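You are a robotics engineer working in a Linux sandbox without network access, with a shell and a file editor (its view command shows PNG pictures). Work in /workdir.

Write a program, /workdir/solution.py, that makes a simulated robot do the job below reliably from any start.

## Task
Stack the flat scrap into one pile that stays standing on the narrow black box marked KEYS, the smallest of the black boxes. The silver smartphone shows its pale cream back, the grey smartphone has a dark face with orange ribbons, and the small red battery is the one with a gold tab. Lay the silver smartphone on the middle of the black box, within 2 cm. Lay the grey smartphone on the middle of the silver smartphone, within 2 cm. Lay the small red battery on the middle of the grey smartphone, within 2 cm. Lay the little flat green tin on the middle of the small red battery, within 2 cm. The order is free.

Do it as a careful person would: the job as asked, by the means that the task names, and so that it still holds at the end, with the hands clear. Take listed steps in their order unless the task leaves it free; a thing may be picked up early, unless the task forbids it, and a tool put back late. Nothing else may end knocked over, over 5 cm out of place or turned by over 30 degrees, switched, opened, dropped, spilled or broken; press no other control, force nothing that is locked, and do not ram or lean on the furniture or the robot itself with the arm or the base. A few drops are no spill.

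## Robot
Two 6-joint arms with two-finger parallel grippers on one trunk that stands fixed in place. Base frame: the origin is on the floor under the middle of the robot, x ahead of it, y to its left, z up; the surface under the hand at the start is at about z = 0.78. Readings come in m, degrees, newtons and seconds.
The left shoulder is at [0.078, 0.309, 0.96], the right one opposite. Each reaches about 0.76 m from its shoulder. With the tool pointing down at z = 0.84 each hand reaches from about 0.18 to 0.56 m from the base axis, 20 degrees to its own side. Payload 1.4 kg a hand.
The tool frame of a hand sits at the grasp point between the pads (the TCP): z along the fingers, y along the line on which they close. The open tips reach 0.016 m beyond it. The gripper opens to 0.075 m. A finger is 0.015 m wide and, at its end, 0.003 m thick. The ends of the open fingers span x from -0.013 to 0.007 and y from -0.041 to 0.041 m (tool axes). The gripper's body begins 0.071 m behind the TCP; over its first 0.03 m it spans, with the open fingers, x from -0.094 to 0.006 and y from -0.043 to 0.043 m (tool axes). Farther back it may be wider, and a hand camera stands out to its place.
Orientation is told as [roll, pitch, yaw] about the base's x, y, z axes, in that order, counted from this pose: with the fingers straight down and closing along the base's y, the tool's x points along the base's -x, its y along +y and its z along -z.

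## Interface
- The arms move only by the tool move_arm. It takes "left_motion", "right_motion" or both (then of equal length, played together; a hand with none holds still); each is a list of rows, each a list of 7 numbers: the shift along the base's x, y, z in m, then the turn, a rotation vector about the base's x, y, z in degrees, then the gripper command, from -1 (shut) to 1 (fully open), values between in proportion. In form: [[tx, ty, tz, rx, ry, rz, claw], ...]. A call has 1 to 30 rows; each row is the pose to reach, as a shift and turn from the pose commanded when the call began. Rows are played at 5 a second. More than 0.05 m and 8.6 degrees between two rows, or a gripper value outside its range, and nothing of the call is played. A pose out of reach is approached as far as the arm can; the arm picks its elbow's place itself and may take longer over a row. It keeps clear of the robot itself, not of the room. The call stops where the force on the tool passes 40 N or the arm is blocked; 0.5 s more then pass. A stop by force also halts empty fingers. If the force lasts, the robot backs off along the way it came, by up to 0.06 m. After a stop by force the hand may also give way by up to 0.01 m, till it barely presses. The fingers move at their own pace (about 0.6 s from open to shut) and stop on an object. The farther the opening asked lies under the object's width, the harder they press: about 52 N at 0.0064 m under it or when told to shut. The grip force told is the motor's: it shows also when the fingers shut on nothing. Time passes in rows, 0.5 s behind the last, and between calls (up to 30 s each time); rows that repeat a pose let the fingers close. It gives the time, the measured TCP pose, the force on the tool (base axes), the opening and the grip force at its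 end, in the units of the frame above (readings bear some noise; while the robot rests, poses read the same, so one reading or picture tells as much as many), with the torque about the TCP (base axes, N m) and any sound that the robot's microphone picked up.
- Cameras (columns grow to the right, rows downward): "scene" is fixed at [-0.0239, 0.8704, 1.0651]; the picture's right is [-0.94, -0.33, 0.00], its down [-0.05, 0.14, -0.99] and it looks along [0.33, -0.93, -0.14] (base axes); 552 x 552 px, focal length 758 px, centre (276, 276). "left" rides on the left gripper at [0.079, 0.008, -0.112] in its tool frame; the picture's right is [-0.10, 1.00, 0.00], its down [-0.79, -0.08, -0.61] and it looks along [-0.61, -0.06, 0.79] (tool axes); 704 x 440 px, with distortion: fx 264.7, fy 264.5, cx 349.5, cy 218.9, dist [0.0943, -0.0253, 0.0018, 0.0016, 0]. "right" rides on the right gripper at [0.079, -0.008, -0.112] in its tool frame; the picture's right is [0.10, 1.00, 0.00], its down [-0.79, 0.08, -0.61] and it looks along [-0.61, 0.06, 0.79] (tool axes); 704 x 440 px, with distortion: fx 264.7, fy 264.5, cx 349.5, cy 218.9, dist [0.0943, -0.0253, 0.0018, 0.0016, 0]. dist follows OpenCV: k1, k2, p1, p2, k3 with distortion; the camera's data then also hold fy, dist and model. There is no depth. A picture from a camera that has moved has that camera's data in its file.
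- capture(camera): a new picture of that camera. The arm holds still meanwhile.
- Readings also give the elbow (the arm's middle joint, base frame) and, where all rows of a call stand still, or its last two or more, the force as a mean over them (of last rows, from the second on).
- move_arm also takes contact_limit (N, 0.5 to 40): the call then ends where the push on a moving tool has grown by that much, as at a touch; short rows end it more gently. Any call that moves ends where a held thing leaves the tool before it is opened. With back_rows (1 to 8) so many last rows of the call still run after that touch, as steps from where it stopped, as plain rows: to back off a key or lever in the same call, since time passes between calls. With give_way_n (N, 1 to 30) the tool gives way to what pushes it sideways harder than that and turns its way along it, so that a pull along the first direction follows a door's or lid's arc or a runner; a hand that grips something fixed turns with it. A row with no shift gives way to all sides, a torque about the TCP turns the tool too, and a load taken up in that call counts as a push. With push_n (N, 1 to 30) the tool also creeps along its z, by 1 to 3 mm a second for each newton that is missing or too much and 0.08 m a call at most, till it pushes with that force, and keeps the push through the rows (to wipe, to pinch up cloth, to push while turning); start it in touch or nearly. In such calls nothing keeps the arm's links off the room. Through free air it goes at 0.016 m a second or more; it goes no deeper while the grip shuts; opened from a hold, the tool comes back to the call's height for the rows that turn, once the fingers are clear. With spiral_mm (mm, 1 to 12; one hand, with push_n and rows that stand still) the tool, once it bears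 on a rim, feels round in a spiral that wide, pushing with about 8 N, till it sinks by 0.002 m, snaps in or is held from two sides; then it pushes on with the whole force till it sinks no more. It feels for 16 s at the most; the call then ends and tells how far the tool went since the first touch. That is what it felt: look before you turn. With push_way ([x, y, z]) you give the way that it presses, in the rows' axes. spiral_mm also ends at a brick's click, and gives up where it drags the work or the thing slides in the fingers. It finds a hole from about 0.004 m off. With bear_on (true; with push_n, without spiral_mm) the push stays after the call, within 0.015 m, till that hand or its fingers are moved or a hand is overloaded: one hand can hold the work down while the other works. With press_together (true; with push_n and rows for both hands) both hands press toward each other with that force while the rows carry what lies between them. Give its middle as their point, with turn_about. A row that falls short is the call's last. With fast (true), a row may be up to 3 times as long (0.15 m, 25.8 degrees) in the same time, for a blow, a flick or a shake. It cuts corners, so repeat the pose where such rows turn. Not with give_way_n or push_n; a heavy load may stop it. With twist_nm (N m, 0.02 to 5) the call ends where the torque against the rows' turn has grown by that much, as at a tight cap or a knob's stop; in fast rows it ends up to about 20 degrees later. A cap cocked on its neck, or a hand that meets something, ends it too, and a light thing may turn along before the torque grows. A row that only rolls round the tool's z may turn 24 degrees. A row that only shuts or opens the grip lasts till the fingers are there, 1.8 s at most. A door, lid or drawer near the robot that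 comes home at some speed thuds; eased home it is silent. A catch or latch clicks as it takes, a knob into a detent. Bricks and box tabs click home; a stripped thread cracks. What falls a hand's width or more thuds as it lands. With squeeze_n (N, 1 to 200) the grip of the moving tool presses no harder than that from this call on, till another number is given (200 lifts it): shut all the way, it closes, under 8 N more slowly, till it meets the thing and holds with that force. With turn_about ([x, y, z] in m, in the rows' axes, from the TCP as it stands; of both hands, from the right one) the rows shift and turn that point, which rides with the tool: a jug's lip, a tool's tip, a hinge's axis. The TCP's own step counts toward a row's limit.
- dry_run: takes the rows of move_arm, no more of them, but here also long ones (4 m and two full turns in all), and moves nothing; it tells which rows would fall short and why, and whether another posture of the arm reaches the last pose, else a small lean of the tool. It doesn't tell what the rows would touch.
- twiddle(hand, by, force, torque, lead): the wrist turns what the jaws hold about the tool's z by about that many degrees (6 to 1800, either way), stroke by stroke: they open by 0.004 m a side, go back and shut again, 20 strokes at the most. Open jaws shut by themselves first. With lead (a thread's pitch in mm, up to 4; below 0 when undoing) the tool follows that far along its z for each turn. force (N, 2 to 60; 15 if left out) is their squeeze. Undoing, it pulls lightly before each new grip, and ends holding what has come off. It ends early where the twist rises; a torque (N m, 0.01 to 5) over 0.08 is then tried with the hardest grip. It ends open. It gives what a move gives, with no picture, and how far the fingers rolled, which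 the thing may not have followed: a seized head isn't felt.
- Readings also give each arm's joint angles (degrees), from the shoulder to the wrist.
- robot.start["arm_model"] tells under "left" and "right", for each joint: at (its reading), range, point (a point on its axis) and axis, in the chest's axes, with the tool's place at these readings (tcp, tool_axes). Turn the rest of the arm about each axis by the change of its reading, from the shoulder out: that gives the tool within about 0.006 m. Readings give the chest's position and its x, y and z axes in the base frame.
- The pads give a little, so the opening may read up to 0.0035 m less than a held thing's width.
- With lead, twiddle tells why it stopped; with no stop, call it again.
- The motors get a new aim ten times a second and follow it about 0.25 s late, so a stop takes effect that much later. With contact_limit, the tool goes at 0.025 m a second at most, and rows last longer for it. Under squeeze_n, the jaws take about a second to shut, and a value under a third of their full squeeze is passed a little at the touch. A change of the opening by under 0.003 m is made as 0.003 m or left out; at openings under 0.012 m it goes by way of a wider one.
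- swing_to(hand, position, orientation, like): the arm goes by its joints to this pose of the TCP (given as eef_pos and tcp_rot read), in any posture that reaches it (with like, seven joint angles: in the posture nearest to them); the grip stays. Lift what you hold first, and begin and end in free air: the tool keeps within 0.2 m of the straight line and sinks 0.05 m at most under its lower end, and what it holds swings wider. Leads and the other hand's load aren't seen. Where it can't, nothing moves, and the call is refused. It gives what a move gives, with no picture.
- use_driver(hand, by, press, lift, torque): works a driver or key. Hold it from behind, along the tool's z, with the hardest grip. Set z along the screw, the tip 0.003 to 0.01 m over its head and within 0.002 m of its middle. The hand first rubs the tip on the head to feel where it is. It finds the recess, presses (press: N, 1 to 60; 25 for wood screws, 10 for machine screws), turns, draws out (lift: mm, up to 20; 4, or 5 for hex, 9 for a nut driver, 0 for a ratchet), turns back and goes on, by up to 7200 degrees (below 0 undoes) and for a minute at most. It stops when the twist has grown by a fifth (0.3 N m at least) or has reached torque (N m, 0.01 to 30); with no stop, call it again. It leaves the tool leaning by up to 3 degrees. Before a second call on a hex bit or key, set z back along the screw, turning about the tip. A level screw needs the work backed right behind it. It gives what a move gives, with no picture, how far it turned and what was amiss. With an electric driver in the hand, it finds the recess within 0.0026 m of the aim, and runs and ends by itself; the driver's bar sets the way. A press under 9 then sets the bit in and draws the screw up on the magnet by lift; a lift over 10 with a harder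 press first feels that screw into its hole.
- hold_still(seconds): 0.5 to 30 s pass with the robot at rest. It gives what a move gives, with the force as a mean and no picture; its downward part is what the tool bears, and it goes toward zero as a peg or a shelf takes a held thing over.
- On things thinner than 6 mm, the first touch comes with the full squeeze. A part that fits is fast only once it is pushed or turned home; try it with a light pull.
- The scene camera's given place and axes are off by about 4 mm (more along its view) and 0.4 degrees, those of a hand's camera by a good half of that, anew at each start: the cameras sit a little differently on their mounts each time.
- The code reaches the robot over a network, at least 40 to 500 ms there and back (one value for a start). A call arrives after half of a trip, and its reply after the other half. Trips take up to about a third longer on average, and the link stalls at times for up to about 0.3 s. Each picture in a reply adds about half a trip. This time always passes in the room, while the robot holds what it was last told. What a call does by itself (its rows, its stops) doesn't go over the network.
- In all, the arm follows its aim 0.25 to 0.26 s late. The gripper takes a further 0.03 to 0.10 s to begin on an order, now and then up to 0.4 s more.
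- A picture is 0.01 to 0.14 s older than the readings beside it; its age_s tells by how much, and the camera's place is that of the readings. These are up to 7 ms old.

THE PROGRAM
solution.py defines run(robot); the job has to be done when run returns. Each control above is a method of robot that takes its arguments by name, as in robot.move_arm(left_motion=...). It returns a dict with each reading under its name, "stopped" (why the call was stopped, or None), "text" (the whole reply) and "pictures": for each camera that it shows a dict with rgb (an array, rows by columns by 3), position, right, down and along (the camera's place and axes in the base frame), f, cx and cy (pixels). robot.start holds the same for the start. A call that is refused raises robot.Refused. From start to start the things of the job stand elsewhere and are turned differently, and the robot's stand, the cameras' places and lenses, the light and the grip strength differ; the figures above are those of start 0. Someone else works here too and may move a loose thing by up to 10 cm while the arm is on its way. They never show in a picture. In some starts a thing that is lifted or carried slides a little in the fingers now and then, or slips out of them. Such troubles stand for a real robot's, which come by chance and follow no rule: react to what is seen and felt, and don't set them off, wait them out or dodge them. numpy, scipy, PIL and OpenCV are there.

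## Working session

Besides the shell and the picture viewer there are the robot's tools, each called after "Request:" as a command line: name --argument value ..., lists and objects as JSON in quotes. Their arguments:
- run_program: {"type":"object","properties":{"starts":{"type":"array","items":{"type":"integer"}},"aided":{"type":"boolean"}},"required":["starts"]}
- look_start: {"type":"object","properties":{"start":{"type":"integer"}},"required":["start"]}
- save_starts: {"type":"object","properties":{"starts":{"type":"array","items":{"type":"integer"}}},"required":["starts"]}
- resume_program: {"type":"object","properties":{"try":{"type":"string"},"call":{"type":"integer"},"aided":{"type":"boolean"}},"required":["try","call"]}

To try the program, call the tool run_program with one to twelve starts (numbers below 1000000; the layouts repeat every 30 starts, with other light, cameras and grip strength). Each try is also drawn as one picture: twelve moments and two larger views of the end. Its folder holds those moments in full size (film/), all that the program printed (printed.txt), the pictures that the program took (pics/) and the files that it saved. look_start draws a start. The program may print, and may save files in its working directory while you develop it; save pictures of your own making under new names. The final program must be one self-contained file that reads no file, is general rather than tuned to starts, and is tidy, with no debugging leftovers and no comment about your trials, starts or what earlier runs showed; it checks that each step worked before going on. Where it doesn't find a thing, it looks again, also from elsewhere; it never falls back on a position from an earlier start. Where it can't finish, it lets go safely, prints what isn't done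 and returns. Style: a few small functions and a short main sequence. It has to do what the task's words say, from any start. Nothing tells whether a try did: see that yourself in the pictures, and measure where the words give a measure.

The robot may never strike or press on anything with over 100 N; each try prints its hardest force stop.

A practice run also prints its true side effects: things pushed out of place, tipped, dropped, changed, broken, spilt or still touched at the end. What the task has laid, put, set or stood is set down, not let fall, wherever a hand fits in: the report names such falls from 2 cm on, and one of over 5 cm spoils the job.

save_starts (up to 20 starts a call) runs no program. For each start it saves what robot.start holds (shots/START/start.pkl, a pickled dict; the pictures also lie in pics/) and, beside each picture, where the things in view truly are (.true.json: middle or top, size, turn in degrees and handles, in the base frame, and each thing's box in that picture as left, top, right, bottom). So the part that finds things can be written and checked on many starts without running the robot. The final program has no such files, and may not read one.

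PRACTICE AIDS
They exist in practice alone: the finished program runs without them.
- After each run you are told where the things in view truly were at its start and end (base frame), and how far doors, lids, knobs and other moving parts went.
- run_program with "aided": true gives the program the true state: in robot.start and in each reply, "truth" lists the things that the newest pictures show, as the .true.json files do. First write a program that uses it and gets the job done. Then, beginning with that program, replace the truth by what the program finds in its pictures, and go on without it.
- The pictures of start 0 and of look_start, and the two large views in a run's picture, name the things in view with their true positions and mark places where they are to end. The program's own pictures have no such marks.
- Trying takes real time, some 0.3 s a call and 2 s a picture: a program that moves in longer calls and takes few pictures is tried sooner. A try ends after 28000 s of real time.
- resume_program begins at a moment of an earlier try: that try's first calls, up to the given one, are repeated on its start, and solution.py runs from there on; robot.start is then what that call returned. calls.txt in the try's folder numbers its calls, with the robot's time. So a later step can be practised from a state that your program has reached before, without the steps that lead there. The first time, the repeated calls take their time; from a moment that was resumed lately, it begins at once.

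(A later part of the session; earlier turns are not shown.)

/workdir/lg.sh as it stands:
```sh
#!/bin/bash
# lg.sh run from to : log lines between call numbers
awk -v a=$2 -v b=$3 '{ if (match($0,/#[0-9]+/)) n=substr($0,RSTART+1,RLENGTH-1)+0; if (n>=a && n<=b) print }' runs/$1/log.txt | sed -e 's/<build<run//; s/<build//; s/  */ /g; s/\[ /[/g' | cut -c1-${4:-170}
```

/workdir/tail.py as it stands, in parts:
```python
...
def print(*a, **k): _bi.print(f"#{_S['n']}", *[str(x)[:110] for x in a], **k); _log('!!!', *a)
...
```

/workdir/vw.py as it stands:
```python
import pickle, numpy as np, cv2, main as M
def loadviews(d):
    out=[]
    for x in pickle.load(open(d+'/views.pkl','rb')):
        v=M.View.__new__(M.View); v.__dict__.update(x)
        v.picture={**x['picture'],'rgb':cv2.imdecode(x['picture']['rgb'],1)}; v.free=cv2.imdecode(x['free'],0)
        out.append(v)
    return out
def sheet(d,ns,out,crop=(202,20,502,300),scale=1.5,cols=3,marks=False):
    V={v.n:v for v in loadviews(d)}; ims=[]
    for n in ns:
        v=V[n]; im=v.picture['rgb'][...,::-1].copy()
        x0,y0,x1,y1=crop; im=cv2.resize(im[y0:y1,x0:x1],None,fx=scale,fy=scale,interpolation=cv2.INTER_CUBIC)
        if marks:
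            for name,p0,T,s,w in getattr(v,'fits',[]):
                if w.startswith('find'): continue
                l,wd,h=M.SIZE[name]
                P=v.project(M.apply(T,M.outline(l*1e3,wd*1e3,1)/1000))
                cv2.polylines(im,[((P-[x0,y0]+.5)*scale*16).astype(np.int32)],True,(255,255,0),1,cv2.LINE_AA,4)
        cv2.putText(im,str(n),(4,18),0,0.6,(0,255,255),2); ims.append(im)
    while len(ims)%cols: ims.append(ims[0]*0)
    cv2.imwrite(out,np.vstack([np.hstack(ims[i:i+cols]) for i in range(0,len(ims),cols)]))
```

View /workdir/runs/009_start27/film.png

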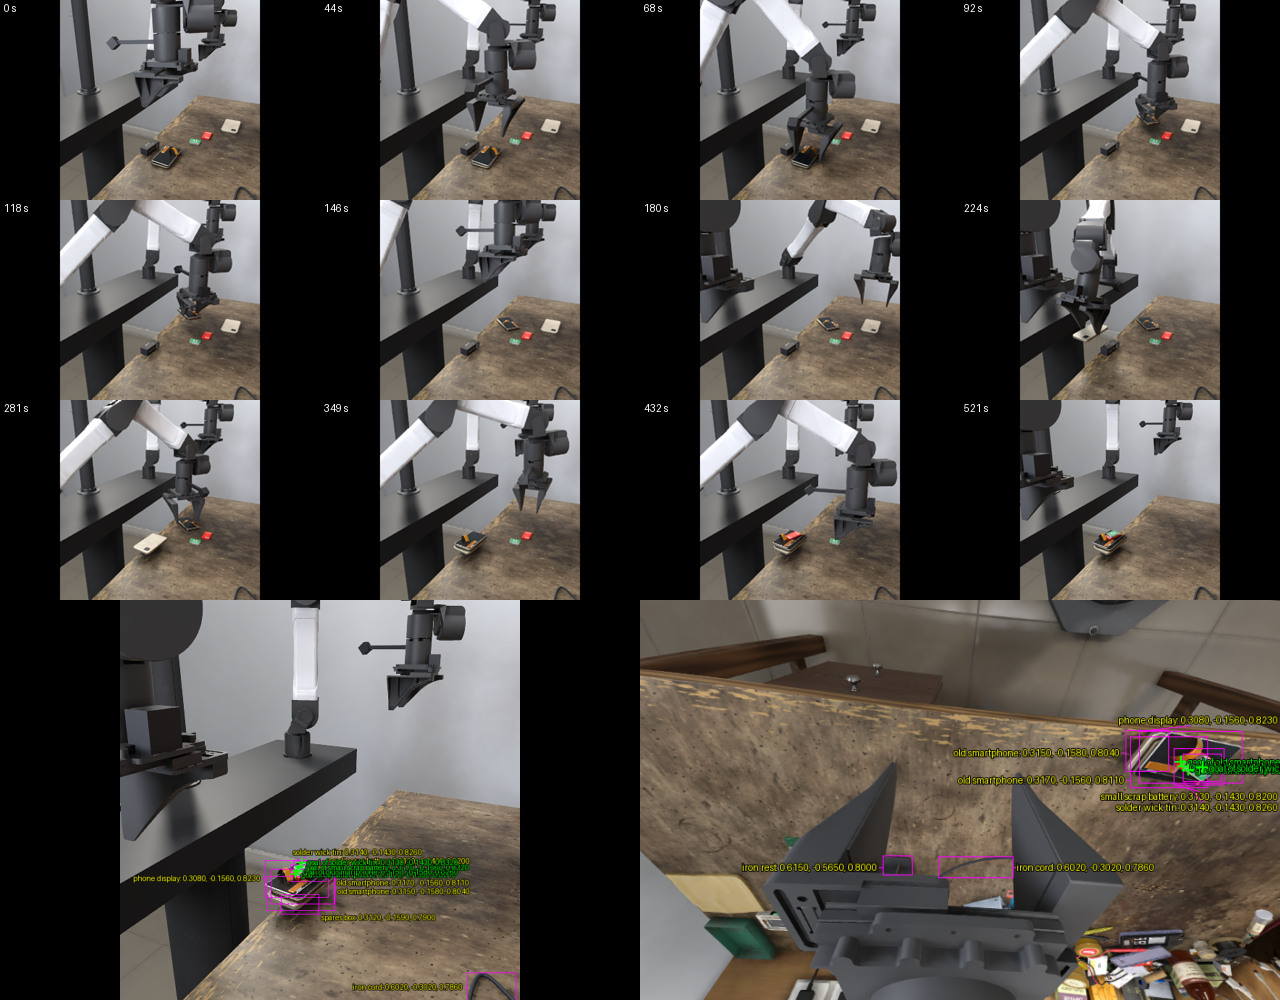

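```bash
cd /workdir && ./lg.sh 009_start27 0 130 190
```

```text
 #1 t1.9 r move<travel<survey n6 ask[-20.3 147.4 9.7] got[-19.7 145.9 11. ] rot[0.6 -0.1 0.4] z175.3 F[-3.7, -3.6, -2.4] o0.0751 g0.1
 #3 t4.6 r move<travel<survey n6 ask[119.4 -78.5 -11.3] got[115.6 -77.2 -13.1] rot[-0.3 0.4 -0.7] z161.3 F[-4.9, -1.4, -1.2] o0.0751 g0.0
 #5 t7.5 r move<travel<survey n7 ask[-136.2 -111.3 21.8] got[-131.3 -111. 21.8] rot[-0.7 -0.7 0.1] z183.9 F[-0.7, 0.5, 0.0] o0.0751 g0.0
 #7 t10.7 r move<travel<park n8 ask[-24.9 -180.3 0. ] got[-28.6 -180.8 0.4] rot[-0.2 0.6 -0.1] z184.5 F[-3.0, 2.2, -2.3] o0.0751 g0.1
 #8 t14.3 l move<travel<survey n14 ask[36. -381.2 11.1] got[34.3 -380.9 13.7] rot[-0.4 0.1 -0.2] z176.6 F[-4.3, 4.5, -1.8] o0.0751 g0.0
 #10 t17.0 l move<travel<survey n6 ask[121.7 79.7 -12.6] got[119.8 80.2 -13.3] rot[0.1 0.2 0.4] z162.3 F[-6.6, 2.6, -2.3] o0.0751 g0.0
 #12 t19.8 l move<travel<survey n7 ask[-138.1 109.5 20.7] got[-133.4 109.5 17.7] rot[0.4 -0.4 -0.2] z181.0 F[3.8, -1.6, 0.9] o0.0751 g0.0
 #14 t22.9 l move<travel<park n8 ask[-24.7 180. 3. ] got[-28.4 181.8 4.1] rot[0.5 0.2 -0. ] z185.1 F[-4.3, -2.3, -3.7] o0.0751 g0.1
SURVEY 5991 front 0.296
 guess tin s=0.86 at[418.4 -61.8 786. 5.2 0. 0. ]
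 guess tin s=0.85 at[418.4 -61.8 786. -174.8 0. 0. ]
 guess tin s=0.86 at[418.4 -61.8 786. 5.2 0. 0. ]
 guess tin s=0.86 at[418.4 -61.8 786. -174.8 0. 0. ]
 guess battery s=0.81 at[439.6 -8.8 785. -89.4 0. 0. ]
 guess battery s=0.69 at[440.1 -8.9 785. 90.7 0. 0. ]
 guess grey phone s=0.75 at[377.4 -169.9 790.5 -92.7 0. 0. ]
 guess silver phone s=0.83 at[495. 91.6 788. -89.1 0. 0. ]
 guess silver phone s=0.68 at[495.2 91.2 788. 90.9 0. 0. ]
 guess silver phone s=0.50 at[494.7 110.7 788. 91.4 0. 0. ]
 guess silver phone s=0.42 at[495.5 72. 788. -88.9 0. 0. ]
 guess box s=0.74 at[319.2 -159.6 800. 82.2 0. 0. ]
 guess box s=0.62 at[318.8 -159.5 800. -98.2 0. 0. ]
FOUND box [319.2 -159.6 800. 82.2 0. 0. ]
FOUND silver phone [495. 91.6 788. -89.1 0. 0. ]
FOUND grey phone [377.4 -169.9 790.5 -92.7 0. 0. ]
FOUND battery [439.6 -8.8 785. -89.4 0. 0. ]
FOUND tin [418.4 -61.8 786. -174.8 0. 0. ]
PLAN grey phone right [180. 0. 0.] open 0.072 strain 0 0 to [362.1 40. 790.5 135. 0. 0. ] cpu 0.3
!!! via bench: grey phone
 #15 t44.2 r move<travel<pick n14 ask[99.7 246.4 -112.4] got[99.2 244.6 -111.4] rot[-0.5 -2.8 -0.4] z76.1 F[-3.0, -1.6, -0.1] o0.0719 g0.0
LOOK #16 specks 863 change[4.5 -3.7 2.2 -0.5 -0.4 -0.1] err[6. 2.5 5.2 1. -3. 1.8] tipz 78.3
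 FIT locate<confirm<pick grey phone s=0.71 own[-0.4 0.1 0. 0. 0. -0.1] at[377.4 -169.5 790.5 -92.8 0. 0. ]
 #17 t46.9 r move<settle<pick n5 ask[-3.9 5.9 -43.2] got[1.1 7.3 -39.2] rot[-0.2 -1.4 0.2] z39.0 F[0.5, -1.2, 1.8] o0.0719 g0.0
 #18 t48.1 r move<settle<pick n2 ask[-5. -1.4 -4. ] got[-5.7 -0.3 -5.6] rot[-0.2 0.2 0.5] z33.4 F[1.1, 0.5, 2.1] o0.0719 g0.0
 #19 t49.3 r move<settle<pick n2 ask[0.7 -1.1 1.6] got[0.5 -0.8 -0.3] rot[-0.1 0.3 0.2] z33.1 F[0.8, 0.3, 0.6] o0.0719 g0.0
 #20 t50.5 r move<settle<pick n2 ask[0.2 -0.3 1.9] got[-0.5 0. -0.4] rot[-0.1 0.2 -0.1] z32.7 F[1.1, 0.2, -0.4] o0.0719 g0.0
LOOK #21 specks 491 change[0.4 0.7 -0.5 0. -0.1 0.3] err[6.3 3.2 4.7 1. -3.1 2.1] tipz 32.2
 FIT locate<confirm<pick grey phone s=0.73 own[-0. -0. 0. 0. 0. 0.1] at[377.4 -169.5 790.5 -92.7 0. 0. ]
 #22 t52.7 r move<settle<pick n3 ask[0.3 -1. -17.2] got[1.3 -0.4 -11.8] rot[0.2 -0.3 0. ] z20.4 F[0.2, -0.4, 1.5] o0.0719 g0.0
 #23 t53.9 r move<settle<pick n2 ask[-1. -0.6 -5.4] got[-0.9 -0.4 -5.4] rot[0.2 -0.3 0. ] z15.0 F[0.2, -0.1, 1.4] o0.0719 g0.0
LOOK #24 specks 427 change[-0.1 0.2 0.2 -0. 0. 0. ] err[6.2 3.5 5. 1. -3.1 2.1] tipz 15.2
 FIT locate<confirm<pick grey phone s=0.73 own[0.1 0. 0. 0. 0. 0. ] at[377.5 -169.6 790.5 -92.7 0. 0. ]
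 #25 t55.9 r lower<straddle<pick n2 ask[0.1 -0.6 -6. ] got[-1.2 -0.8 -6.1] rot[-0.1 0.1 0. ] z9.2 F[1.0, 0.2, 1.2] o0.0719 g0.1
 #26 t57.1 r lower<straddle<pick n2 ask[1.3 0.2 -3.7] got[0.4 -0.5 -4. ] rot[-0.2 0.3 -0.1] z5.2 F[-0.9, -0.6, 1.7] o0.0719 g0.2
 #27 t58.3 r lower<straddle<pick n2 ask[0.9 0.7 -2.1] got[0.1 0.1 -1. ] rot[-0.3 0.3 -0.1] z4.2 F[-4.9, -1.7, 2.0] o0.0719 g0.0
 #28 t59.5 r lower<straddle<pick n2 ask[0.8 0.6 -2. ] got[0.1 0.1 -0.1] rot[-0.2 0.3 -0.1] z4.1 F[-0.1, 1.1, 3.9] o0.0719 g0.1
 #29 t60.7 r lower<straddle<pick n2 ask[0.7 0.5 -2. ] got[0.1 0. 0. ] rot[-0.2 0.3 -0.1] z4.1 F[-1.7, -0.1, 5.1] o0.0719 g0.2
 #30 t61.9 r lower<straddle<pick n2 ask[0.6 0.5 -2. ] got[-0.1 0. -0.3] rot[-0.1 0.2 -0.1] z3.8 F[1.0, 3.3, 6.6] o0.0716 g0.1
 #31 t63.1 r lower<straddle<pick n2 ask[0. 0. -2.] got[0. 0.2 0. ] rot[0. 0. 0.] z3.8 F[-1.8, 0.3, 7.4] o0.0716 g0.1
 #32 t64.3 r lower<straddle<pick n2 ask[0. 0. -2.] got[0. 0. -0.1] rot[0. 0. 0.] z3.7 F[-1.5, 0.3, 8.5] o0.0716 g0.0
 #33 t65.5 r lower<straddle<pick n2 ask[0. 0. -2.] got[-0.2 -0.1 0. ] rot[-0. -0. 0.1] z3.7 F[-1.6, 0.2, 9.7] o0.0716 g0.1
 #34 t66.7 r lower<straddle<pick n2 ask[0. 0. 12.] got[0. -0.1 0.3] rot[0. 0. 0.] z4.0 F[-0.4, 2.1, 4.2] o0.0719 g0.1
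CORRECT right [0. 0. -4.] -> [-0. -0. 4.]
 #35 t67.9 r lift<straddle<pick n2 ask[0. 0. 1.2] got[-0.1 0. 0.1] rot[0. 0. 0.] z0.1 F[-0.8, 0.5, 2.5] o0.0719 g0.0
 #36 t69.1 r lift<straddle<pick n2 ask[0.1 0. 1.2] got[0.1 -0.1 0.1] rot[-0. -0. 0.1] z0.2 F[0.0, 1.4, 1.5] o0.0719 g0.0
 #37 t70.3 r lift<straddle<pick n2 ask[0. 0.1 1.2] got[-0.1 0.1 0. ] rot[-0. -0. 0.1] z0.2 F[-0.4, 1.2, 1.5] o0.0719 g0.0
 #38 t71.5 r lift<straddle<pick n2 ask[0.1 0. 1.2] got[0.1 -0.2 0. ] rot[-0. -0. 0.1] z0.2 F[-0.5, 1.0, 0.7] o0.0719 g0.0
 #39 t72.8 r lift<straddle<pick n2 ask[0. 0.2 1.2] got[-0.1 0.1 0. ] rot[-0. -0. 0.1] z0.2 F[0.1, 0.8, 0.1] o0.0719 g0.1
 #40 t74.0 r lift<straddle<pick n2 ask[0.1 0.1 1.2] got[0.3 0.2 0. ] rot[0.1 -0. 0.1] z0.2 F[0.5, 1.1, 0.3] o0.0719 g0.1
 #41 t75.2 r lift<straddle<pick n2 ask[-0.2 -0.1 1.2] got[0.5 0.2 0. ] rot[0.1 -0.1 0.1] z0.2 F[2.1, 1.4, -0.5] o0.0719 g0.1
 #42 t76.4 r lift<straddle<pick n2 ask[-0.7 -0.3 1.2] got[-1.1 -0.4 0.4] rot[-0.1 0. -0.2] z0.6 F[1.5, 0.6, -1.6] o0.0719 g0.0
 #43 t77.6 r lift<straddle<pick n2 ask[0.4 0.1 1.2] got[0.6 0.5 0.3] rot[0.3 -0.1 -0.1] z0.9 F[1.9, 1.9, -1.6] o0.0719 g0.1
 #44 t79.8 r set_opening<pick n6 ask[0. 0. 0.] got[-0.5 0.1 0.3] rot[-0.1 0.1 0.1] z1.2 F[1.6, 1.9, -0.2] o0.0493 g51.2
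LOOK #45 specks 297 change[0. -0.6 -0.5 0.1 0.1 -0.1] err[6.4 2.9 4.5 1.1 -3. 2.1] tipz 0.7
 FIT pick grey phone s=0.73 own[-0.1 -0.2 0. 0. 0. -1.5] at[377.3 -169.4 790.5 -94.2 0. 0. ]
CORRECT right [1. -0. -0.] -> [-0. -1. 4.]
 #46 t81.7 r lift<pick n2 ask[0. 0. 4.] got[-0.6 -0.6 1.3] rot[-0.1 0.1 -0. ] z2.0 F[1.7, 0.8, -0.7] o0.0493 g51.2
 #47 t82.9 r lift<pick n2 ask[0.6 0.6 4. ] got[-0.9 0.2 3.1] rot[-0.2 0.3 -0. ] z5.1 F[-0.6, -0.3, -3.4] o0.0493 g50.6
 #48 t84.0 r lift<pick n2 ask[1.5 0.4 4. ] got[2.4 0.5 3.6] rot[0. 0. 0.] z8.7 F[0.3, 0.8, -2.9] o0.0493 g51.5
 #49 t85.7 r move<travel<carry n4 ask[0. 0. 31.3] got[0.3 0.1 31.7] rot[-0.1 0. -0. ] z40.4 F[0.1, -0.6, -3.2] o0.0493 g51.6
 #50 t90.5 r move<travel<carry n20 ask[-15.6 207.2 -0.4] got[-13.4 204.9 7.3] rot[2.4 -3.8 0.3] z47.6 F[-4.0, -4.1, -1.8] o0.0493 g50.9
 #51 t92.1 r move<settle<place n4 ask[-2.2 2.3 -27. ] got[-0.1 2.1 -27.2] rot[-0.3 -0.7 -0.4] z20.4 F[-5.5, -5.4, -1.7] o0.0493 g51.1
 #52 t93.3 r move<settle<place n2 ask[-2.1 0.2 0.2] got[-1.6 1. -0.1] rot[-0.1 -0.2 -0.2] z20.4 F[-3.1, -2.4, -1.3] o0.0493 g50.7
LOOK #53 specks 614 change[-5.6 3.3 -1. 0.6 0.4 -0.2] err[2.5 6.9 3.4 1.7 -2.6 1.8] tipz 19.4
 FIT watch_hold<place grey phone s=0.63 own[-5.4 -0. -7. -0. 3.2 0. ] at[360.8 40.4 802.1 134.5 2.7 -0.2]
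 #54 t95.5 r move<settle<place n2 ask[1.7 -0.8 1.6] got[-1.2 0.2 1.1] rot[-0.1 0.2 0.2] z20.9 F[-6.9, -2.9, -1.2] o0.0493 g50.5
 #55 t96.7 r move<settle<place n2 ask[2.9 -1. 0.5] got[3.9 -1.2 1. ] rot[0.1 0.1 0.1] z21.9 F[-6.8, -5.3, -1.3] o0.0493 g51.2
LOOK #56 specks 696 change[-1.9 1.4 -0.1 0. -0.1 0.3] err[0.7 8.2 3.3 1.7 -2.7 2.1] tipz 21.7
 FIT watch_hold<place grey phone s=0.65 own[0.6 0. 1.3 -0. -0.6 -0. ] at[360.7 41.7 805.2 135.4 -0.6 -0.1]
 #57 t98.8 r lower<place n2 ask[1.3 -1.6 -5.9] got[0.2 -0.2 -4.2] rot[0.1 0.4 0.4] z17.5 F[-6.0, -5.3, 0.0] o0.0493 g51.1
 #58 t100.0 r lower<place n2 ask[1.1 -1.4 -4.2] got[3.3 1.1 -1.6] rot[0.5 -0.3 0.1] z15.9 F[-0.9, 1.1, 0.5] o0.0493 g50.7
 #59 t101.2 r lower<place n2 ask[-2.2 -2.5 -3.6] got[-2.4 -3.6 -4.9] rot[-0.1 -0.1 0. ] z10.9 F[-0.7, -0.2, -0.3] o0.0493 g50.8
 #60 t102.4 r lower<place n2 ask[0.2 1.1 -2. ] got[-0.5 -0.4 -2. ] rot[-0.3 0.1 0. ] z8.9 F[-3.1, -2.2, -0.8] o0.0493 g50.2
 #61 t103.7 r lower<place n2 ask[0. 0. -2.] got[0. 0.7 -1.8] rot[0.1 -0.1 -0. ] z7.1 F[-1.7, -0.8, 0.4] o0.0493 g50.8
 #62 t104.8 r lower<place n2 ask[0. 0. -2.] got[1. 0.2 -1.7] rot[0.1 -0.1 -0. ] z5.4 F[-1.2, -0.6, -0.1] o0.0493 g50.8
 #63 t106.0 r lower<place n2 ask[0. 0. -2.] got[0.5 0.4 -1.5] rot[0.1 -0.1 -0. ] z3.9 F[-1.1, -0.1, 1.0] o0.0493 g51.1
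 #64 t107.3 r lower<place n2 ask[0. 0. -2.] got[-0.2 -0.1 -1. ] rot[0. 0. 0.] z2.9 F[-0.6, -0.9, 0.1] o0.0493 g50.6
 #65 t108.5 r lower<place n2 ask[0. 0. -2.] got[-0.3 -0.3 -1. ] rot[-0.1 0.1 0. ] z1.9 F[-1.0, -0.2, 1.5] o0.0493 g50.3
 #66 t109.7 r lower<place n2 ask[0. 0. -2.] got[0. 0. -0.1] rot[0. 0. 0.] z1.8 F[-2.0, 0.2, 2.9] o0.0493 g50.5
!!! Setback: the grey phone doesn't come to rest at the right height.
 #67 t113.1 r move<travel<carry n4 ask[0. 0. 38.2] got[-4.2 -4.2 17.8] rot[-1.4 1.5 -0.1] z19.6 F[-0.4, 0.2, -4.4] o0.0493 g51.1
 #68 t114.5 r move<travel<carry n3 ask[4.2 4.2 20.4] got[6.1 5.9 21.7] rot[0.3 -0.3 -0.1] z41.3 F[2.3, 0.8, -2.4] o0.0493 g51.1
 #69 t115.7 r move<travel<carry n2 ask[-2.2 -1.1 -1.3] got[-0.2 -0.4 1.1] rot[0.3 -0.4 -0.1] z42.4 F[3.3, 2.6, -1.8] o0.0493 g51.4
LOOK #70 specks 859 change[0.1 -0.2 -0.2 -0.1 0.1 -0.1] err[0.8 8.1 3.1 1.6 -2.6 2. ] tipz 42.2
 #71 t117.8 r lower<put_down<run n2 ask[-2.1 -0.5 -6. ] got[-1.5 0.8 -0.9] rot[0.1 -0.3 -0. ] z41.3 F[2.1, 1.5, -0.4] o0.0493 g50.7
 #72 t119.1 r lower<put_down<run n2 ask[-0.6 -1.3 -6. ] got[-1.2 -2.5 -5.2] rot[-0.1 -0. -0.1] z36.1 F[-0.5, -1.2, -1.6] o0.0493 g50.6
 #73 t120.4 r lower<put_down<run n2 ask[0.6 1.2 -6. ] got[2.7 2.7 -0.1] rot[0.6 -0.6 -0.2] z36.0 F[0.8, 0.6, 0.2] o0.0493 g51.2
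 #74 t121.6 r lower<put_down<run n2 ask[-2.1 -1.5 -6. ] got[-2.2 -2.2 -7.4] rot[-0. 0.2 -0.2] z28.7 F[-7.0, -5.5, -0.7] o0.0493 g51.3
 #75 t122.9 r lower<put_down<run n2 ask[0.1 0.7 -6. ] got[-0.1 1.6 -4.8] rot[0.1 0.1 0.1] z23.9 F[-0.3, -0.8, -0.4] o0.0493 g50.6
 #76 t124.1 r lower<put_down<run n2 ask[0.2 -0.9 -6. ] got[0. -0.7 -5.2] rot[0.1 0. 0.1] z18.7 F[-0.2, 0.4, 0.4] o0.0493 g51.0
 #77 t125.3 r lower<put_down<run n2 ask[0.2 -0.2 -4.7] got[-0.9 -0.6 -5. ] rot[-0. -0.1 0.1] z13.6 F[-1.1, -1.2, 0.0] o0.0493 g50.9
 #78 t126.5 r lower<put_down<run n2 ask[1.1 0.4 -2.7] got[0.9 -0.1 -2.5] rot[-0. -0.1 -0. ] z11.1 F[-0.9, -0.4, 0.1] o0.0493 g50.9
 #79 t127.7 r lower<put_down<run n2 ask[0.2 0.5 -2. ] got[-1.5 -1.4 -6.2] rot[-0.6 0.6 -0.1] z4.9 F[-4.7, -2.9, -1.6] o0.0493 g50.6
 #80 t128.9 r lower<put_down<run n2 ask[0. 0. -2.] got[1.1 0.9 -0.4] rot[0.2 -0.2 -0. ] z4.5 F[-2.0, -1.4, 0.0] o0.0493 g51.0
 #81 t130.1 r lower<put_down<run n2 ask[0. 0. -2.] got[-0.1 -0.1 -1.9] rot[-0.1 0.1 0. ] z2.6 F[-2.3, -2.7, 0.2] o0.0493 g51.0
 #82 t131.3 r lower<put_down<run n2 ask[0. 0. -2.] got[0.3 0.5 -0.5] rot[0.1 -0.1 -0. ] z2.1 F[-1.8, -1.5, 0.8] o0.0493 g50.1
 #83 t132.5 r lower<put_down<run n2 ask[0. 0. -2.] got[-0.2 0.1 0. ] rot[0. 0. 0.] z2.1 F[-2.5, -2.8, 1.8] o0.0493 g51.1
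 #84 t133.7 r lower<put_down<run n2 ask[0. 0. 4.] got[0.1 -0.2 0.2] rot[0. 0. 0.] z2.3 F[-1.8, -1.4, -0.3] o0.0493 g50.8
 #85 t135.9 r set_opening<let_go<put_down n6 ask[0. 0. 0.] got[0. 0.1 0. ] rot[0. 0. 0.] z2.3 F[-1.9, -1.7, 0.3] o0.0722 g0.1
 #86 t137.1 r lift<let_go<put_down n2 ask[0. 0. 4.] got[-0.7 -1.1 0.4] rot[-0.2 0.2 0. ] z2.7 F[-2.6, -1.6, -1.7] o0.0722 g0.1
 #87 t138.3 r lift<let_go<put_down n2 ask[0.7 1.1 4. ] got[0.9 2.1 3.5] rot[-0.1 0.1 0.1] z6.2 F[-0.3, -0.6, -0.7] o0.0722 g0.1
 #88 t139.5 r lift<let_go<put_down n2 ask[-0.2 -1. 4. ] got[-0.8 -1.1 0.4] rot[-0.3 0.4 0.1] z6.7 F[1.2, 0.2, -2.2] o0.0722 g0.0
 #89 t140.6 r lift<let_go<put_down n2 ask[0.6 0.1 4. ] got[1.6 0.9 5.7] rot[0.5 -0.2 -0. ] z12.4 F[2.3, 2.1, -1.0] o0.0722 g0.2
 #90 t142.2 r move<travel<let_go n4 ask[0. 0. 30.] got[-1. -0.8 27.9] rot[-0.2 0.2 0. ] z40.3 F[-0.5, 0.3, -1.8] o0.0722 g0.1
 #91 t144.0 r move<travel<survey n5 ask[0. 0. 59.7] got[0.2 0.5 58. ] rot[-0.1 0.1 0.1] z98.3 F[-1.0, -0.2, -2.5] o0.0722 g0.1
 #92 t146.4 r move<travel<survey n8 ask[-39.7 -92. 76.1] got[-37.2 -86.9 83.3] rot[-0. -1.3 -0.3] z181.1 F[1.6, 3.3, 0.7] o0.0751 g0.0
 #94 t149.1 r move<travel<survey n6 ask[117.5 -85.1 -17.2] got[113.3 -88.5 -12.8] rot[0.4 -0.2 -0.4] z167.4 F[0.7, 0.6, 1.2] o0.0751 g0.1
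 #96 t152.1 r move<travel<survey n7 ask[-135.8 -106.6 15.6] got[-129.6 -105.8 14.4] rot[-0.9 -0.6 0.5] z182.8 F[3.6, 1.2, 1.1] o0.0751 g0.0
 #98 t155.2 r move<travel<park n8 ask[-26.2 -180.8 1.2] got[-31.9 -180.4 -0.2] rot[0.4 0.6 -0.3] z182.7 F[-0.9, 1.3, -0.3] o0.0751 g0.0
 #99 t158.8 l move<travel<survey n14 ask[40.7 -373.2 -11. ] got[42.3 -375.5 -9.6] rot[-1.2 -0.1 -0. ] z175.4 F[-4.9, 5.5, -3.1] o0.0751 g0.1
 #101 t161.5 l move<travel<survey n6 ask[118.4 82.3 -11.4] got[115.2 82.4 -10.1] rot[0.4 0.5 0.3] z164.4 F[-4.9, 2.7, -1.7] o0.0751 g0.1
 #103 t164.3 l move<travel<survey n7 ask[-136.8 109.9 18.7] got[-129.9 109.8 15.9] rot[0.3 -0.6 -0.2] z181.1 F[3.4, -2.3, 1.4] o0.0751 g0.0
 #105 t167.4 l move<travel<park n8 ask[-26.9 180.1 2.8] got[-31.8 179.6 3.3] rot[0.3 0.2 0.1] z184.5 F[-2.5, -1.8, -2.4] o0.0751 g0.0
SURVEY 23240 front 0.294
 FIT locate<find_all<survey tin s=0.85 own[-0.1 0. 0. 0. 0. -0.1] at[418.4 -61.8 786. -175. 0. 0. ]
 FIT locate<find_all<survey battery s=0.81 own[0. -0. 0. 0. 0. -0.1] at[439.6 -8.8 785. -89.5 0. 0. ]
 FIT locate<find_all<survey grey phone s=0.67 own[2.9 2.7 0. 0. 0. -0. ] at[358.1 40.2 790.5 135. 0. 0. ]
 guess grey phone s=0.67 at[358.1 40.2 790.5 135. 0. 0. ]
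 FIT locate<find_all<survey grey phone s=0.68 own[0. 0. 0.1 1.2 -0.2 0.1] at[358.1 40.2 790.6 135. -0.2 1.2]
 FIT locate<find_all<survey silver phone s=0.83 own[0. 0. 0. 0. 0. 0.1] at[495.1 91.6 788. -89.1 0. 0. ]
 FIT locate<find_all<survey box s=0.75 own[-0.1 -0.1 0. 0. 0. -0.1] at[319.2 -159.6 800. 82. 0. 0. ]
FOUND box [319.2 -159.6 800. 82. 0. 0. ]
FOUND silver phone [495.1 91.6 788. -89.1 0. 0. ]
FOUND grey phone [358.1 40.2 790.5 135. 0. 0. ]
FOUND battery [439.6 -8.8 785. -89.5 0. 0. ]
FOUND tin [418.4 -61.8 786. -175. 0. 0. ]
PLAN silver phone left [0. -20. 0.] open 0.074 strain 0 0.5 to [319.2 -159.6 808. -98. 0. 0. ] cpu 0.1
 #106 t180.5 l move<travel<pick n17 ask[219.7 -324.6 -107.9] got[221.5 -322.8 -105.2] rot[-0.9 0.2 0.4] z77.7 F[-6.3, 1.7, -1.3] o0.0751 g0.1
LOOK #107 specks 819 change[1.1 4.1 -0.3 -0.2 0. -0.1] err[4.3 6.1 -0.5 -0.2 0.9 1.1] tipz 77.4
 FIT locate<confirm<pick silver phone s=0.88 own[-0.5 0.6 0. 0. 0. -0.4] at[495.6 92.1 788. -89.5 0. 0. ]
 #108 t183.2 l move<settle<pick n5 ask[-2.3 -5.5 -42.4] got[0.7 -6.5 -37.1] rot[-0.7 0.1 -0.3] z40.3 F[0.8, -0.3, 2.2] o0.0751 g0.1
 #109 t184.4 l move<settle<pick n2 ask[-3. 1. -5.3] got[-4.5 0.8 -9.3] rot[0.2 0.4 -0.4] z31.0 F[1.3, 0.1, 1.0] o0.0751 g0.1
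 #110 t185.6 l move<settle<pick n2 ask[1.5 0.2 4. ] got[-0.1 0.4 0.1] rot[0.6 0.4 -0. ] z31.1 F[0.1, 0.4, 0.0] o0.0751 g0.1
 #111 t186.8 l move<settle<pick n2 ask[1.6 -0.2 3.9] got[0.4 0.8 0.3] rot[0.4 0.5 0.3] z31.4 F[0.8, 0.8, -0.2] o0.0751 g0.2
LOOK #112 specks 551 change[-0.4 -1.4 -0.4 0. 0.1 -0.2] err[3.9 4.8 -0.9 -0.2 1. 0.9] tipz 31.1
 FIT locate<confirm<pick silver phone s=0.84 own[-0.2 -0.1 0. 0. 0. -0.1] at[495.5 92.2 788. -89.5 0. 0. ]
 #113 t189.0 l move<settle<pick n3 ask[1.6 0.6 -16.1] got[5.6 -2. -6.3] rot[-0.3 -1.2 0.3] z24.8 F[-1.6, 1.2, 0.9] o0.0751 g0.2
 #114 t190.2 l move<settle<pick n2 ask[-4. 2.6 -9.8] got[-4.8 2. -9.7] rot[-0.1 -0.2 -0.2] z15.1 F[-0.7, 1.1, 1.7] o0.0751 g0.2
LOOK #115 specks 412 change[-0. -0.3 0.5 -0. -0.1 -0.1] err[3.8 4.4 -0.4 -0.2 0.9 0.8] tipz 15.6
 FIT locate<confirm<pick silver phone s=0.80 own[-0.3 0.1 0. 0. 0. -0.2] at[495.6 92.5 788. -89.7 0. 0. ]
 #116 t192.3 l lower<straddle<pick n2 ask[0.8 1.2 -6. ] got[0.8 0.7 -6. ] rot[-0.1 -0.2 -0.2] z9.6 F[-0.6, -0.6, 1.3] o0.0751 g0.1
 #117 t193.6 l lower<straddle<pick n2 ask[0. 0.5 -3.8] got[-1.4 1.1 -5.1] rot[0.1 0.5 -0.1] z4.5 F[-2.5, 0.8, 1.7] o0.0751 g0.1
 #118 t194.8 l lower<straddle<pick n2 ask[1.4 -0.6 -2. ] got[2.5 -0.9 -2.7] rot[-0.1 -0. 0.1] z1.8 F[-0.1, 0.1, 1.6] o0.0751 g0.1
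 #119 t195.9 l lower<straddle<pick n2 ask[0. 0. -2.] got[0.4 -0.3 -0.8] rot[-0.1 -0.1 0. ] z1.0 F[-0.3, 0.0, 0.9] o0.0751 g0.0
 #120 t197.2 l lower<straddle<pick n2 ask[0. 0. -2.] got[0.1 0. -0.4] rot[0. 0. 0.] z0.6 F[0.1, -0.4, 2.2] o0.0751 g0.0
 #121 t198.4 l lower<straddle<pick n2 ask[0. 0. -2.] got[0. 0. -0.1] rot[0. 0. 0.] z0.5 F[-0.3, -0.5, 2.8] o0.0751 g0.0
 #122 t199.6 l lower<straddle<pick n2 ask[0. 0. -2.] got[0.1 0.1 0.1] rot[0. 0. 0.] z0.6 F[0.3, -0.2, 3.1] o0.0751 g0.0
 #123 t200.8 l lower<straddle<pick n2 ask[0. 0. 6.] got[0.1 0.3 0.4] rot[-0.1 0.1 -0. ] z1.0 F[1.7, -1.5, 0.7] o0.0751 g0.1
CORRECT left [0. 0. -1.] -> [0.3 -0. 0.9]
 #124 t202.1 l lift<straddle<pick n2 ask[0. 0. 1.2] got[0. 0.1 0. ] rot[0. 0. 0.] z0.0 F[0.5, -1.2, 1.2] o0.0751 g0.0
 #125 t203.3 l lift<straddle<pick n2 ask[0. -0.1 1.2] got[0. 0. 0.] rot[0. 0. 0.1] z0.0 F[0.2, -1.3, 1.1] o0.0751 g0.1
 #126 t204.5 l lift<straddle<pick n2 ask[0. -0.1 1.2] got[0. 0. 0.] rot[0. 0. 0.1] z0.0 F[1.6, -0.2, 0.4] o0.0751 g0.1
 #127 t205.7 l lift<straddle<pick n2 ask[0. -0.1 1.2] got[-0.4 0. 0. ] rot[0. 0.1 0.1] z0.0 F[1.1, -0.6, 0.6] o0.0751 g0.0
 #128 t206.9 l lift<straddle<pick n2 ask[0.4 -0.1 1.2] got[-0.1 0. 0.1] rot[0. 0.1 0.1] z0.1 F[-1.6, 0.4, -0.4] o0.0751 g0.0
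 #129 t208.1 l lift<straddle<pick n2 ask[0.5 -0.1 1.2] got[-0.5 0.3 0.7] rot[0.1 0.3 -0. ] z0.8 F[1.2, 0.2, 0.3] o0.0751 g0.1
 #130 t210.4 l set_opening<pick n6 ask[0. 0. 0.] got[0.2 0. 0.2] rot[0. 0. 0.] z1.0 F[0.6, -0.7, -0.1] o0.051 g50.9
```

```bash
cd /workdir && export OMP_NUM_THREADS=1 OPENBLAS_NUM_THREADS=1 && grep -n "watch_hold\|FIT pick" runs/009_start27/log.txt runs/009_start1/log.txt runs/009_start3/log.txt | sed -e 's/<build//; s/  */ /g' | cut -c1-170; python -c "
import vw
vw.sheet('runs/009_start27',[24,45,53,56],'viz/a.png',crop=(202,20,502,300),scale=2,cols=2,marks=True)"
```

```text
runs/009_start27/log.txt:65: FIT pick<run grey phone s=0.73 own[-0.1 -0.2 0. 0. 0. -1.5] at[ 377.3 -169.4 790.5 -94.2 0. 0. ]
runs/009_start27/log.txt:75: FIT watch_hold<place grey phone s=0.63 own[-5.4 -0. -7. -0. 3.2 0. ] at[360.8 40.4 802.1 134.5 2.7 -0.2]
runs/009_start27/log.txt:79: FIT watch_hold<place grey phone s=0.65 own[ 0.6 0. 1.3 -0. -0.6 -0. ] at[360.7 41.7 805.2 135.4 -0.6 -0.1]
runs/009_start27/log.txt:168: FIT pick<run silver phone s=0.72 own[-0.2 -1.3 0. 0. 0. -0.6] at[494.3 92.7 788. -90.3 0. 0. ]
runs/009_start27/log.txt:179: FIT watch_hold<aim silver phone s=0.58 own[ 4.7 -0. -3.2 -0. -0.6 -0. ] at[ 268.8 -181.5 836.4 -98. -0.1 1.3]
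runs/009_start27/log.txt:184: FIT watch_hold<place silver phone s=0.64 own[-0.3 0. -0.2 0. -1.2 0. ] at[ 316.3 -160. 829. -98.3 -1.2 -0.2]
runs/009_start27/log.txt:188: FIT watch_hold<place silver phone s=0.67 own[-1.3 0. 0.8 -0. 0.3 0. ] at[ 320.3 -158. 821.4 -97.8 0.4 -0. ]
runs/009_start27/log.txt:245: FIT pick<run grey phone s=0.72 own[ 0.3 -0.5 0. 0. 0. -0.9] at[357.9 41.2 790.5 133.9 0. 0. ]
runs/009_start27/log.txt:256: FIT watch_hold<aim grey phone s=0.73 own[ 0.3 -0. -2.6 0. -0.4 0. ] at[ 268.5 -116.4 841.1 83.6 -2.1 -0.6]
runs/009_start27/log.txt:261: FIT watch_hold<place grey phone s=0.76 own[-0.5 0. 0.9 0. 0.6 -0. ] at[ 322.8 -161.2 838.4 82.7 0.7 -0.1]
runs/009_start27/log.txt:267: FIT watch_hold<place grey phone s=0.77 own[ 0.6 0. -1.1 -0. -0.7 0. ] at[ 320.1 -160.9 829.5 82.7 -0.5 0.3]
runs/009_start27/log.txt:319: FIT pick<run battery s=0.90 own[ 0. 1.7 0. 0. 0. -0.1] at[441.3 -8.8 785. -89.6 0. 0. ]
runs/009_start27/log.txt:330: FIT watch_hold<aim battery s=0.85 own[ 0.1 -0.1 -0. 0. 0. -0.2] at[ 289.7 -95.9 868.2 -112.3 1.9 -0. ]
runs/009_start27/log.txt:335: FIT watch_hold<place battery s=0.82 own[ 0. 0.1 -0. -0. 0. 0.2] at[ 329. -147.7 845.1 -111.8 -0.5 0.3]
runs/009_start27/log.txt:338: FIT watch_hold<place battery s=0.79 own[-0. 0.1 0. -0. -0. -0.6] at[ 329.2 -147.4 836.8 -112.5 0. 0.4]
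runs/009_start27/log.txt:393: FIT pick<run tin s=0.87 own[0.4 0.9 0. 0. 0. 0.8] at[ 418. -62.7 786. -174.2 0. 0. ]
runs/009_start27/log.txt:401: FIT watch_hold<aim tin s=0.84 own[ 0.6 -0.5 -0. -0. -0. 1.1] at[ 278.3 -92.6 865.1 -110.9 0.2 1.5]
runs/009_start27/log.txt:407: FIT watch_hold<place tin s=0.70 own[-0.4 -0.8 0. -0. 0. 0.7] at[ 322.2 -143.9 850.8 -110.5 -0.1 0.5]
runs/009_start27/log.txt:410: FIT watch_hold<place tin s=0.69 own[ 0.1 -0.1 0. -0. -0. 0.2] at[ 321. -145.8 841.9 -111.2 0.2 0.3]
runs/009_start1/log.txt:60: FIT pick<run silver phone s=0.71 own[-0.2 -1. 0. 0. 0. -0.4] at[476.3 206.2 788. -90.4 0. 0. ]
runs/009_start1/log.txt:69: FIT watch_hold<aim silver phone s=0.78 own[-4.4 0. 1.5 0. 0.2 -0. ] at[491.2 41.3 843.1 1.8 2.1 6.3]
runs/009_start1/log.txt:76: FIT watch_hold<place silver phone s=0.66 own[ 0.5 0. 0.3 0. -1.1 -0. ] at[460.4 -21.9 826.2 1.6 -0.9 0.3]
runs/009_start1/log.txt:82: FIT watch_hold<place silver phone s=0.65 own[ 0.1 0. -0.8 0. 1.5 -0. ] at[460.8 -18.1 821. 1.9 1.5 0.3]
runs/009_start1/log.txt:135: FIT pick<run grey phone s=0.66 own[-0.1 -0.2 0. 0. 0. -1.3] at[ 418.9 -168.4 790.5 -94.2 0. 0. ]
runs/009_start1/log.txt:144: FIT watch_hold<aim grey phone s=0.48 own[-4.2 0. -2.1 0. 5.1 0. ] at[ 505.6 -79.9 845. -178.2 6.4 2.1]
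runs/009_start1/log.txt:223: FIT pick<run grey phone s=0.63 own[-0.7 -1.4 0. 0. 0. -0.5] at[ 403.2 101.3 790.5 -136.1 0. 0. ]
runs/009_start1/log.txt:233: FIT watch_hold<aim grey phone s=0.61 own[ 0.4 0. 0.5 0. 0.9 -0. ] at[ 492.2 34.3 845.1 -178.5 -1.2 2.2]
runs/009_start1/log.txt:239: FIT watch_hold<place grey phone s=0.61 own[ 0.5 -0. 1.1 0. -0.6 0. ] at[ 468.6 -18.8 838.2 -178.4 -0.1 -0.5]
runs/009_start1/log.txt:245: FIT watch_hold<place grey phone s=0.60 own[-0.5 -0. -0.5 -0. 0.2 -0. ] at[ 464.7 -21.2 827.5 -178.5 -0.2 -0.4]
runs/009_start1/log.txt:295: FIT pick<run battery s=0.84 own[0.5 0.1 0. 0. 0. 0.6] at[586.2 127.6 785. -89.6 0. 0. ]
runs/009_start1/log.txt:305: FIT watch_hold<aim battery s=0.83 own[-0.1 1. -0. 0. 0. -0.3] at[ 417.7 -67.6 864.9 -147.6 -1.9 0. ]
runs/009_start1/log.txt:311: FIT watch_hold<place battery s=0.80 own[-0.2 0.1 -0. 0. -0. 0.4] at[ 450.1 -22.8 844.8 -147.8 -0.4 0.5]
runs/009_start1/log.txt:317: FIT watch_hold<place battery s=0.76 own[-0.4 -0.2 0. 0. -0. -1.8] at[ 452.3 -20.2 835. -149.9 0.2 -0.2]
runs/009_start1/log.txt:374: FIT pick<run tin s=0.80 own[-0.1 0.4 0. 0. 0. 0.4] at[ 544.7 -196.1 786. -165.7 0. 0. ]
runs/009_start1/log.txt:383: FIT watch_hold<aim tin s=0.81 own[ 0.1 -0.5 -0. 0. 0. 1.2] at[ 497.8 -68.4 868.8 -160.4 1.2 -0. ]
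runs/009_start1/log.txt:389: FIT watch_hold<place tin s=0.65 own[-0. 0.4 -0. 0. 0. -0.6] at[ 451.5 -22.6 848.3 -162.6 0.4 0.1]
runs/009_start1/log.txt:395: FIT watch_hold<place tin s=0.66 own[-0.2 -0.6 0. -0. -0. -2. ] at[ 450.6 -21.7 842.4 -163.3 0. 0.1]
runs/009_start3/log.txt:61: FIT pick<run silver phone s=0.90 own[-2.4 -0.3 0. 0. 0. 0.3] at[339.1 39.9 788. -89.1 0. 0. ]
runs/009_start3/log.txt:71: FIT watch_hold<aim silver phone s=0.72 own[ 0.1 -0. 0.5 -0. -0.5 0. ] at[ 205.9 -133. 843.9 -101.8 -0.3 0.9]
runs/009_start3/log.txt:76: FIT watch_hold<place silver phone s=0.79 own[ 0.1 -0. -0.7 -0. 0.6 0. ] at[ 255.1 -178.1 827.5 -103. 1.7 -0.4]
runs/009_start3/log.txt:80: FIT watch_hold<place silver phone s=0.79 own[ 0.3 0. -0. 0. -0. 0. ] at[ 256.5 -182.9 820.5 -102.8 0. -0.1]
runs/009_start3/log.txt:154: FIT pick<run grey phone s=0.56 own[-0.9 -0.1 0. 0. 0. 0. ] at[ 316.4 -213.7 790.5 -92.6 0. 0. ]
runs/009_start3/log.txt:162: FIT watch_hold<aim grey phone s=0.54 own[ 0.8 0. 0.2 0. -0.7 -0. ] at[ 208.4 -157.5 835. -103. -3.9 0.9]
runs/009_start3/log.txt:167: FIT watch_hold<place grey phone s=0.55 own[-1.6 -0. -0.8 0. 0.8 0. ] at[ 255.3 -177.2 839.8 -102.4 2.1 -0.4]
runs/009_start3/log.txt:172: FIT watch_hold<place grey phone s=0.54 own[ 2. -0. 0.8 -0. -0.7 -0. ] at[ 256.9 -187.9 830.9 -102.9 -1. 0.3]
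runs/009_start3/log.txt:225: FIT pick<run battery s=0.90 own[-0. -2.2 0. 0. 0. 0. ] at[402.3 8.5 785. -89.4 0. 0. ]
runs/009_start3/log.txt:235: FIT watch_hold<aim battery s=0.85 own[-0.4 -0.8 0. -0. -0. 0.7] at[ 216.4 -133.3 866.7 -117.8 -1.2 1.7]
runs/009_start3/log.txt:241: FIT watch_hold<place battery s=0.84 own[ 0.9 -0.2 0. 0. -0. 0.4] at[ 249.9 -188.9 844.8 -117.8 1.4 -0.6]
runs/009_start3/log.txt:245: FIT watch_hold<place battery s=0.80 own[-0.6 -0. -0. 0. -0. 0. ] at[ 251.2 -191.6 836. -117.9 0.4 -0.6]
runs/009_start3/log.txt:315: FIT pick<run battery s=0.84 own[0.4 0.4 0. 0. 0. 0.7] at[ 238.3 -208.8 823.5 -119.5 0. 0. ]
runs/009_start3/log.txt:324: FIT watch_hold<aim battery s=0.78 own[-0. -1.1 0. 0. -0. 0.1] at[ 230.5 -133.3 860.1 -133.2 -0.4 0.8]
runs/009_start3/log.txt:330: FIT watch_hold<aim battery s=0.84 own[ 0.4 0.4 0. -0. -0. -0. ] at[ 304.7 -221.3 856.7 -134.2 0.6 -0.3]
runs/009_start3/log.txt:337: FIT watch_hold<place battery s=0.76 own[-0.1 0. 0. 0. -0. -0.4] at[ 245.6 -210.4 844.1 -135.1 -0. 0.5]
runs/009_start3/log.txt:341: FIT watch_hold<place battery s=0.74 own[ 0. 0.3 0. 0. 0. -0.4] at[ 246. -208.6 837.3 -134.8 -0.1 0.3]
```

View /workdir/viz/a.png

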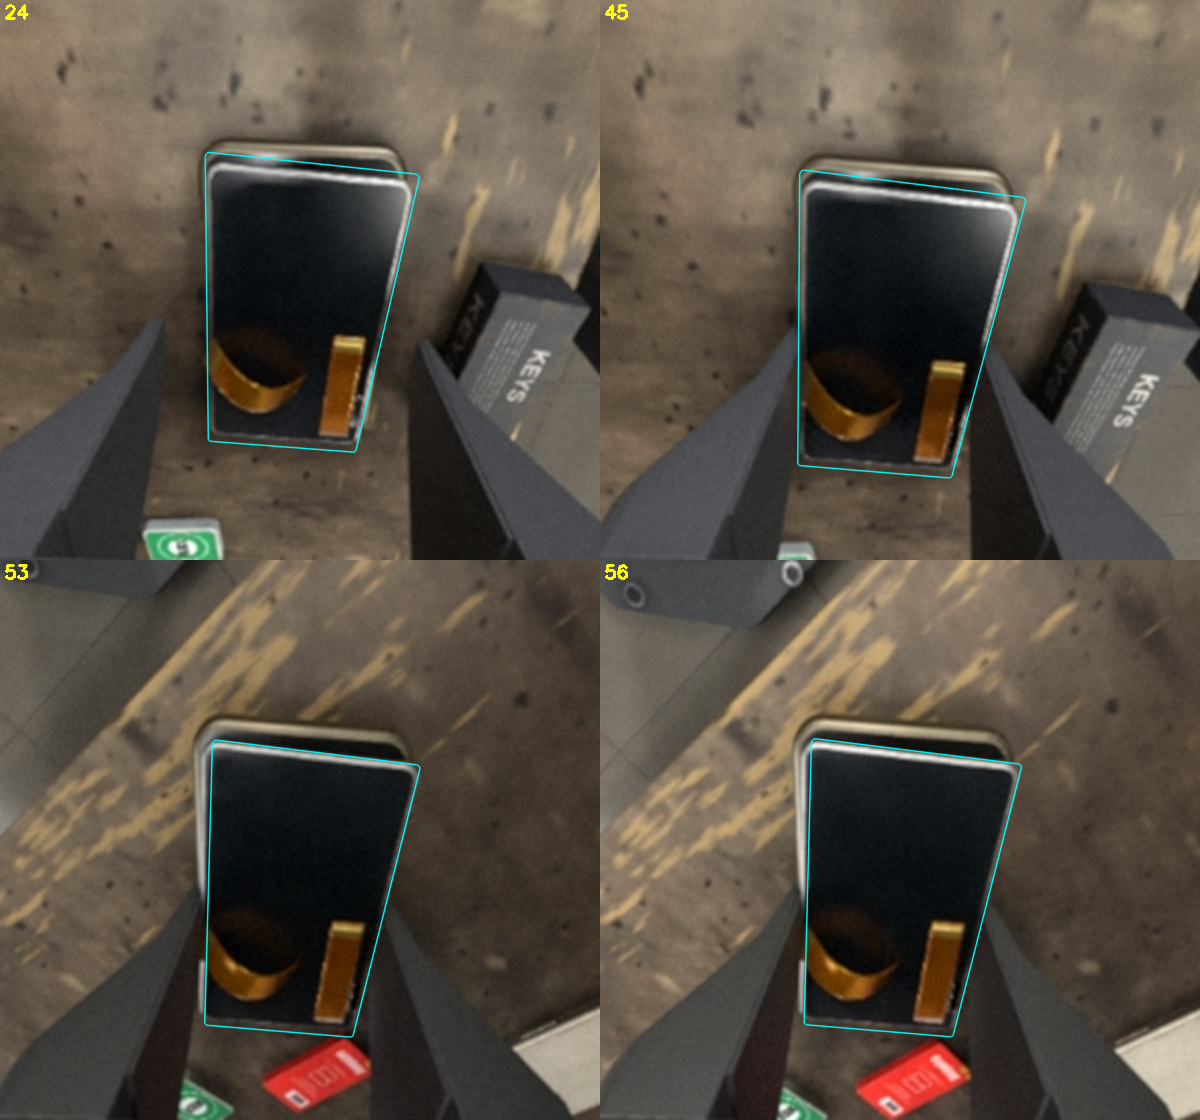

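```bash
cd /workdir && export OMP_NUM_THREADS=1 OPENBLAS_NUM_THREADS=1 && python -c "
import vw,cv2,numpy as np
for d in ['009_start27','009_start1','009_start3']:
    print(d,[(v.n,v.fits[0][0][:3],v.fits[0][4][:5]) for v in vw.loadviews('runs/'+d) if hasattr(v,'fits') and v.fits[0][4][:5] in('pick<','watch')])
"
```

```text
009_start27 [(45, 'gre', 'pick<'), (53, 'gre', 'watch'), (56, 'gre', 'watch'), (131, 'sil', 'pick<'), (140, 'sil', 'watch'), (143, 'sil', 'watch'), (146, 'sil', 'watch'), (196, 'gre', 'pick<'), (205, 'gre', 'watch'), (208, 'gre', 'watch'), (213, 'gre', 'watch'), (258, 'bat', 'pick<'), (267, 'bat', 'watch'), (270, 'bat', 'watch'), (272, 'bat', 'watch'), (320, 'tin', 'pick<'), (326, 'tin', 'watch'), (330, 'tin', 'watch'), (332, 'tin', 'watch')]
009_start1 [(42, 'sil', 'pick<'), (49, 'sil', 'watch'), (54, 'sil', 'watch'), (59, 'sil', 'watch'), (102, 'gre', 'pick<'), (109, 'gre', 'watch'), (172, 'gre', 'pick<'), (180, 'gre', 'watch'), (184, 'gre', 'watch'), (189, 'gre', 'watch'), (232, 'bat', 'pick<'), (240, 'bat', 'watch'), (244, 'bat', 'watch'), (249, 'bat', 'watch'), (299, 'tin', 'pick<'), (306, 'tin', 'watch'), (310, 'tin', 'watch'), (315, 'tin', 'watch')]
009_start3 [(40, 'sil', 'pick<'), (48, 'sil', 'watch'), (51, 'sil', 'watch'), (54, 'sil', 'watch'), (111, 'gre', 'pick<'), (117, 'gre', 'watch'), (120, 'gre', 'watch'), (124, 'gre', 'watch'), (169, 'bat', 'pick<'), (177, 'bat', 'watch'), (181, 'bat', 'watch'), (184, 'bat', 'watch'), (233, 'bat', 'pick<'), (240, 'bat', 'watch'), (242, 'bat', 'watch'), (246, 'bat', 'watch'), (249, 'bat', 'watch')]
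```

```bash
cd /workdir && export OMP_NUM_THREADS=1 OPENBLAS_NUM_THREADS=1 && python -c "
import vw,cv2,numpy as np
vw.sheet('runs/009_start27',[131,140,146],'viz/a.png',crop=(232,20,472,300),scale=1.8,cols=3,marks=True)
vw.sheet('runs/009_start1',[42,49,59],'viz/b.png',crop=(232,20,472,300),scale=1.8,cols=3,marks=True)
cv2.imwrite('viz/a.png',np.vstack([cv2.imread('viz/a.png'),cv2.imread('viz/b.png')]))
"
```

```text
(no output)
```

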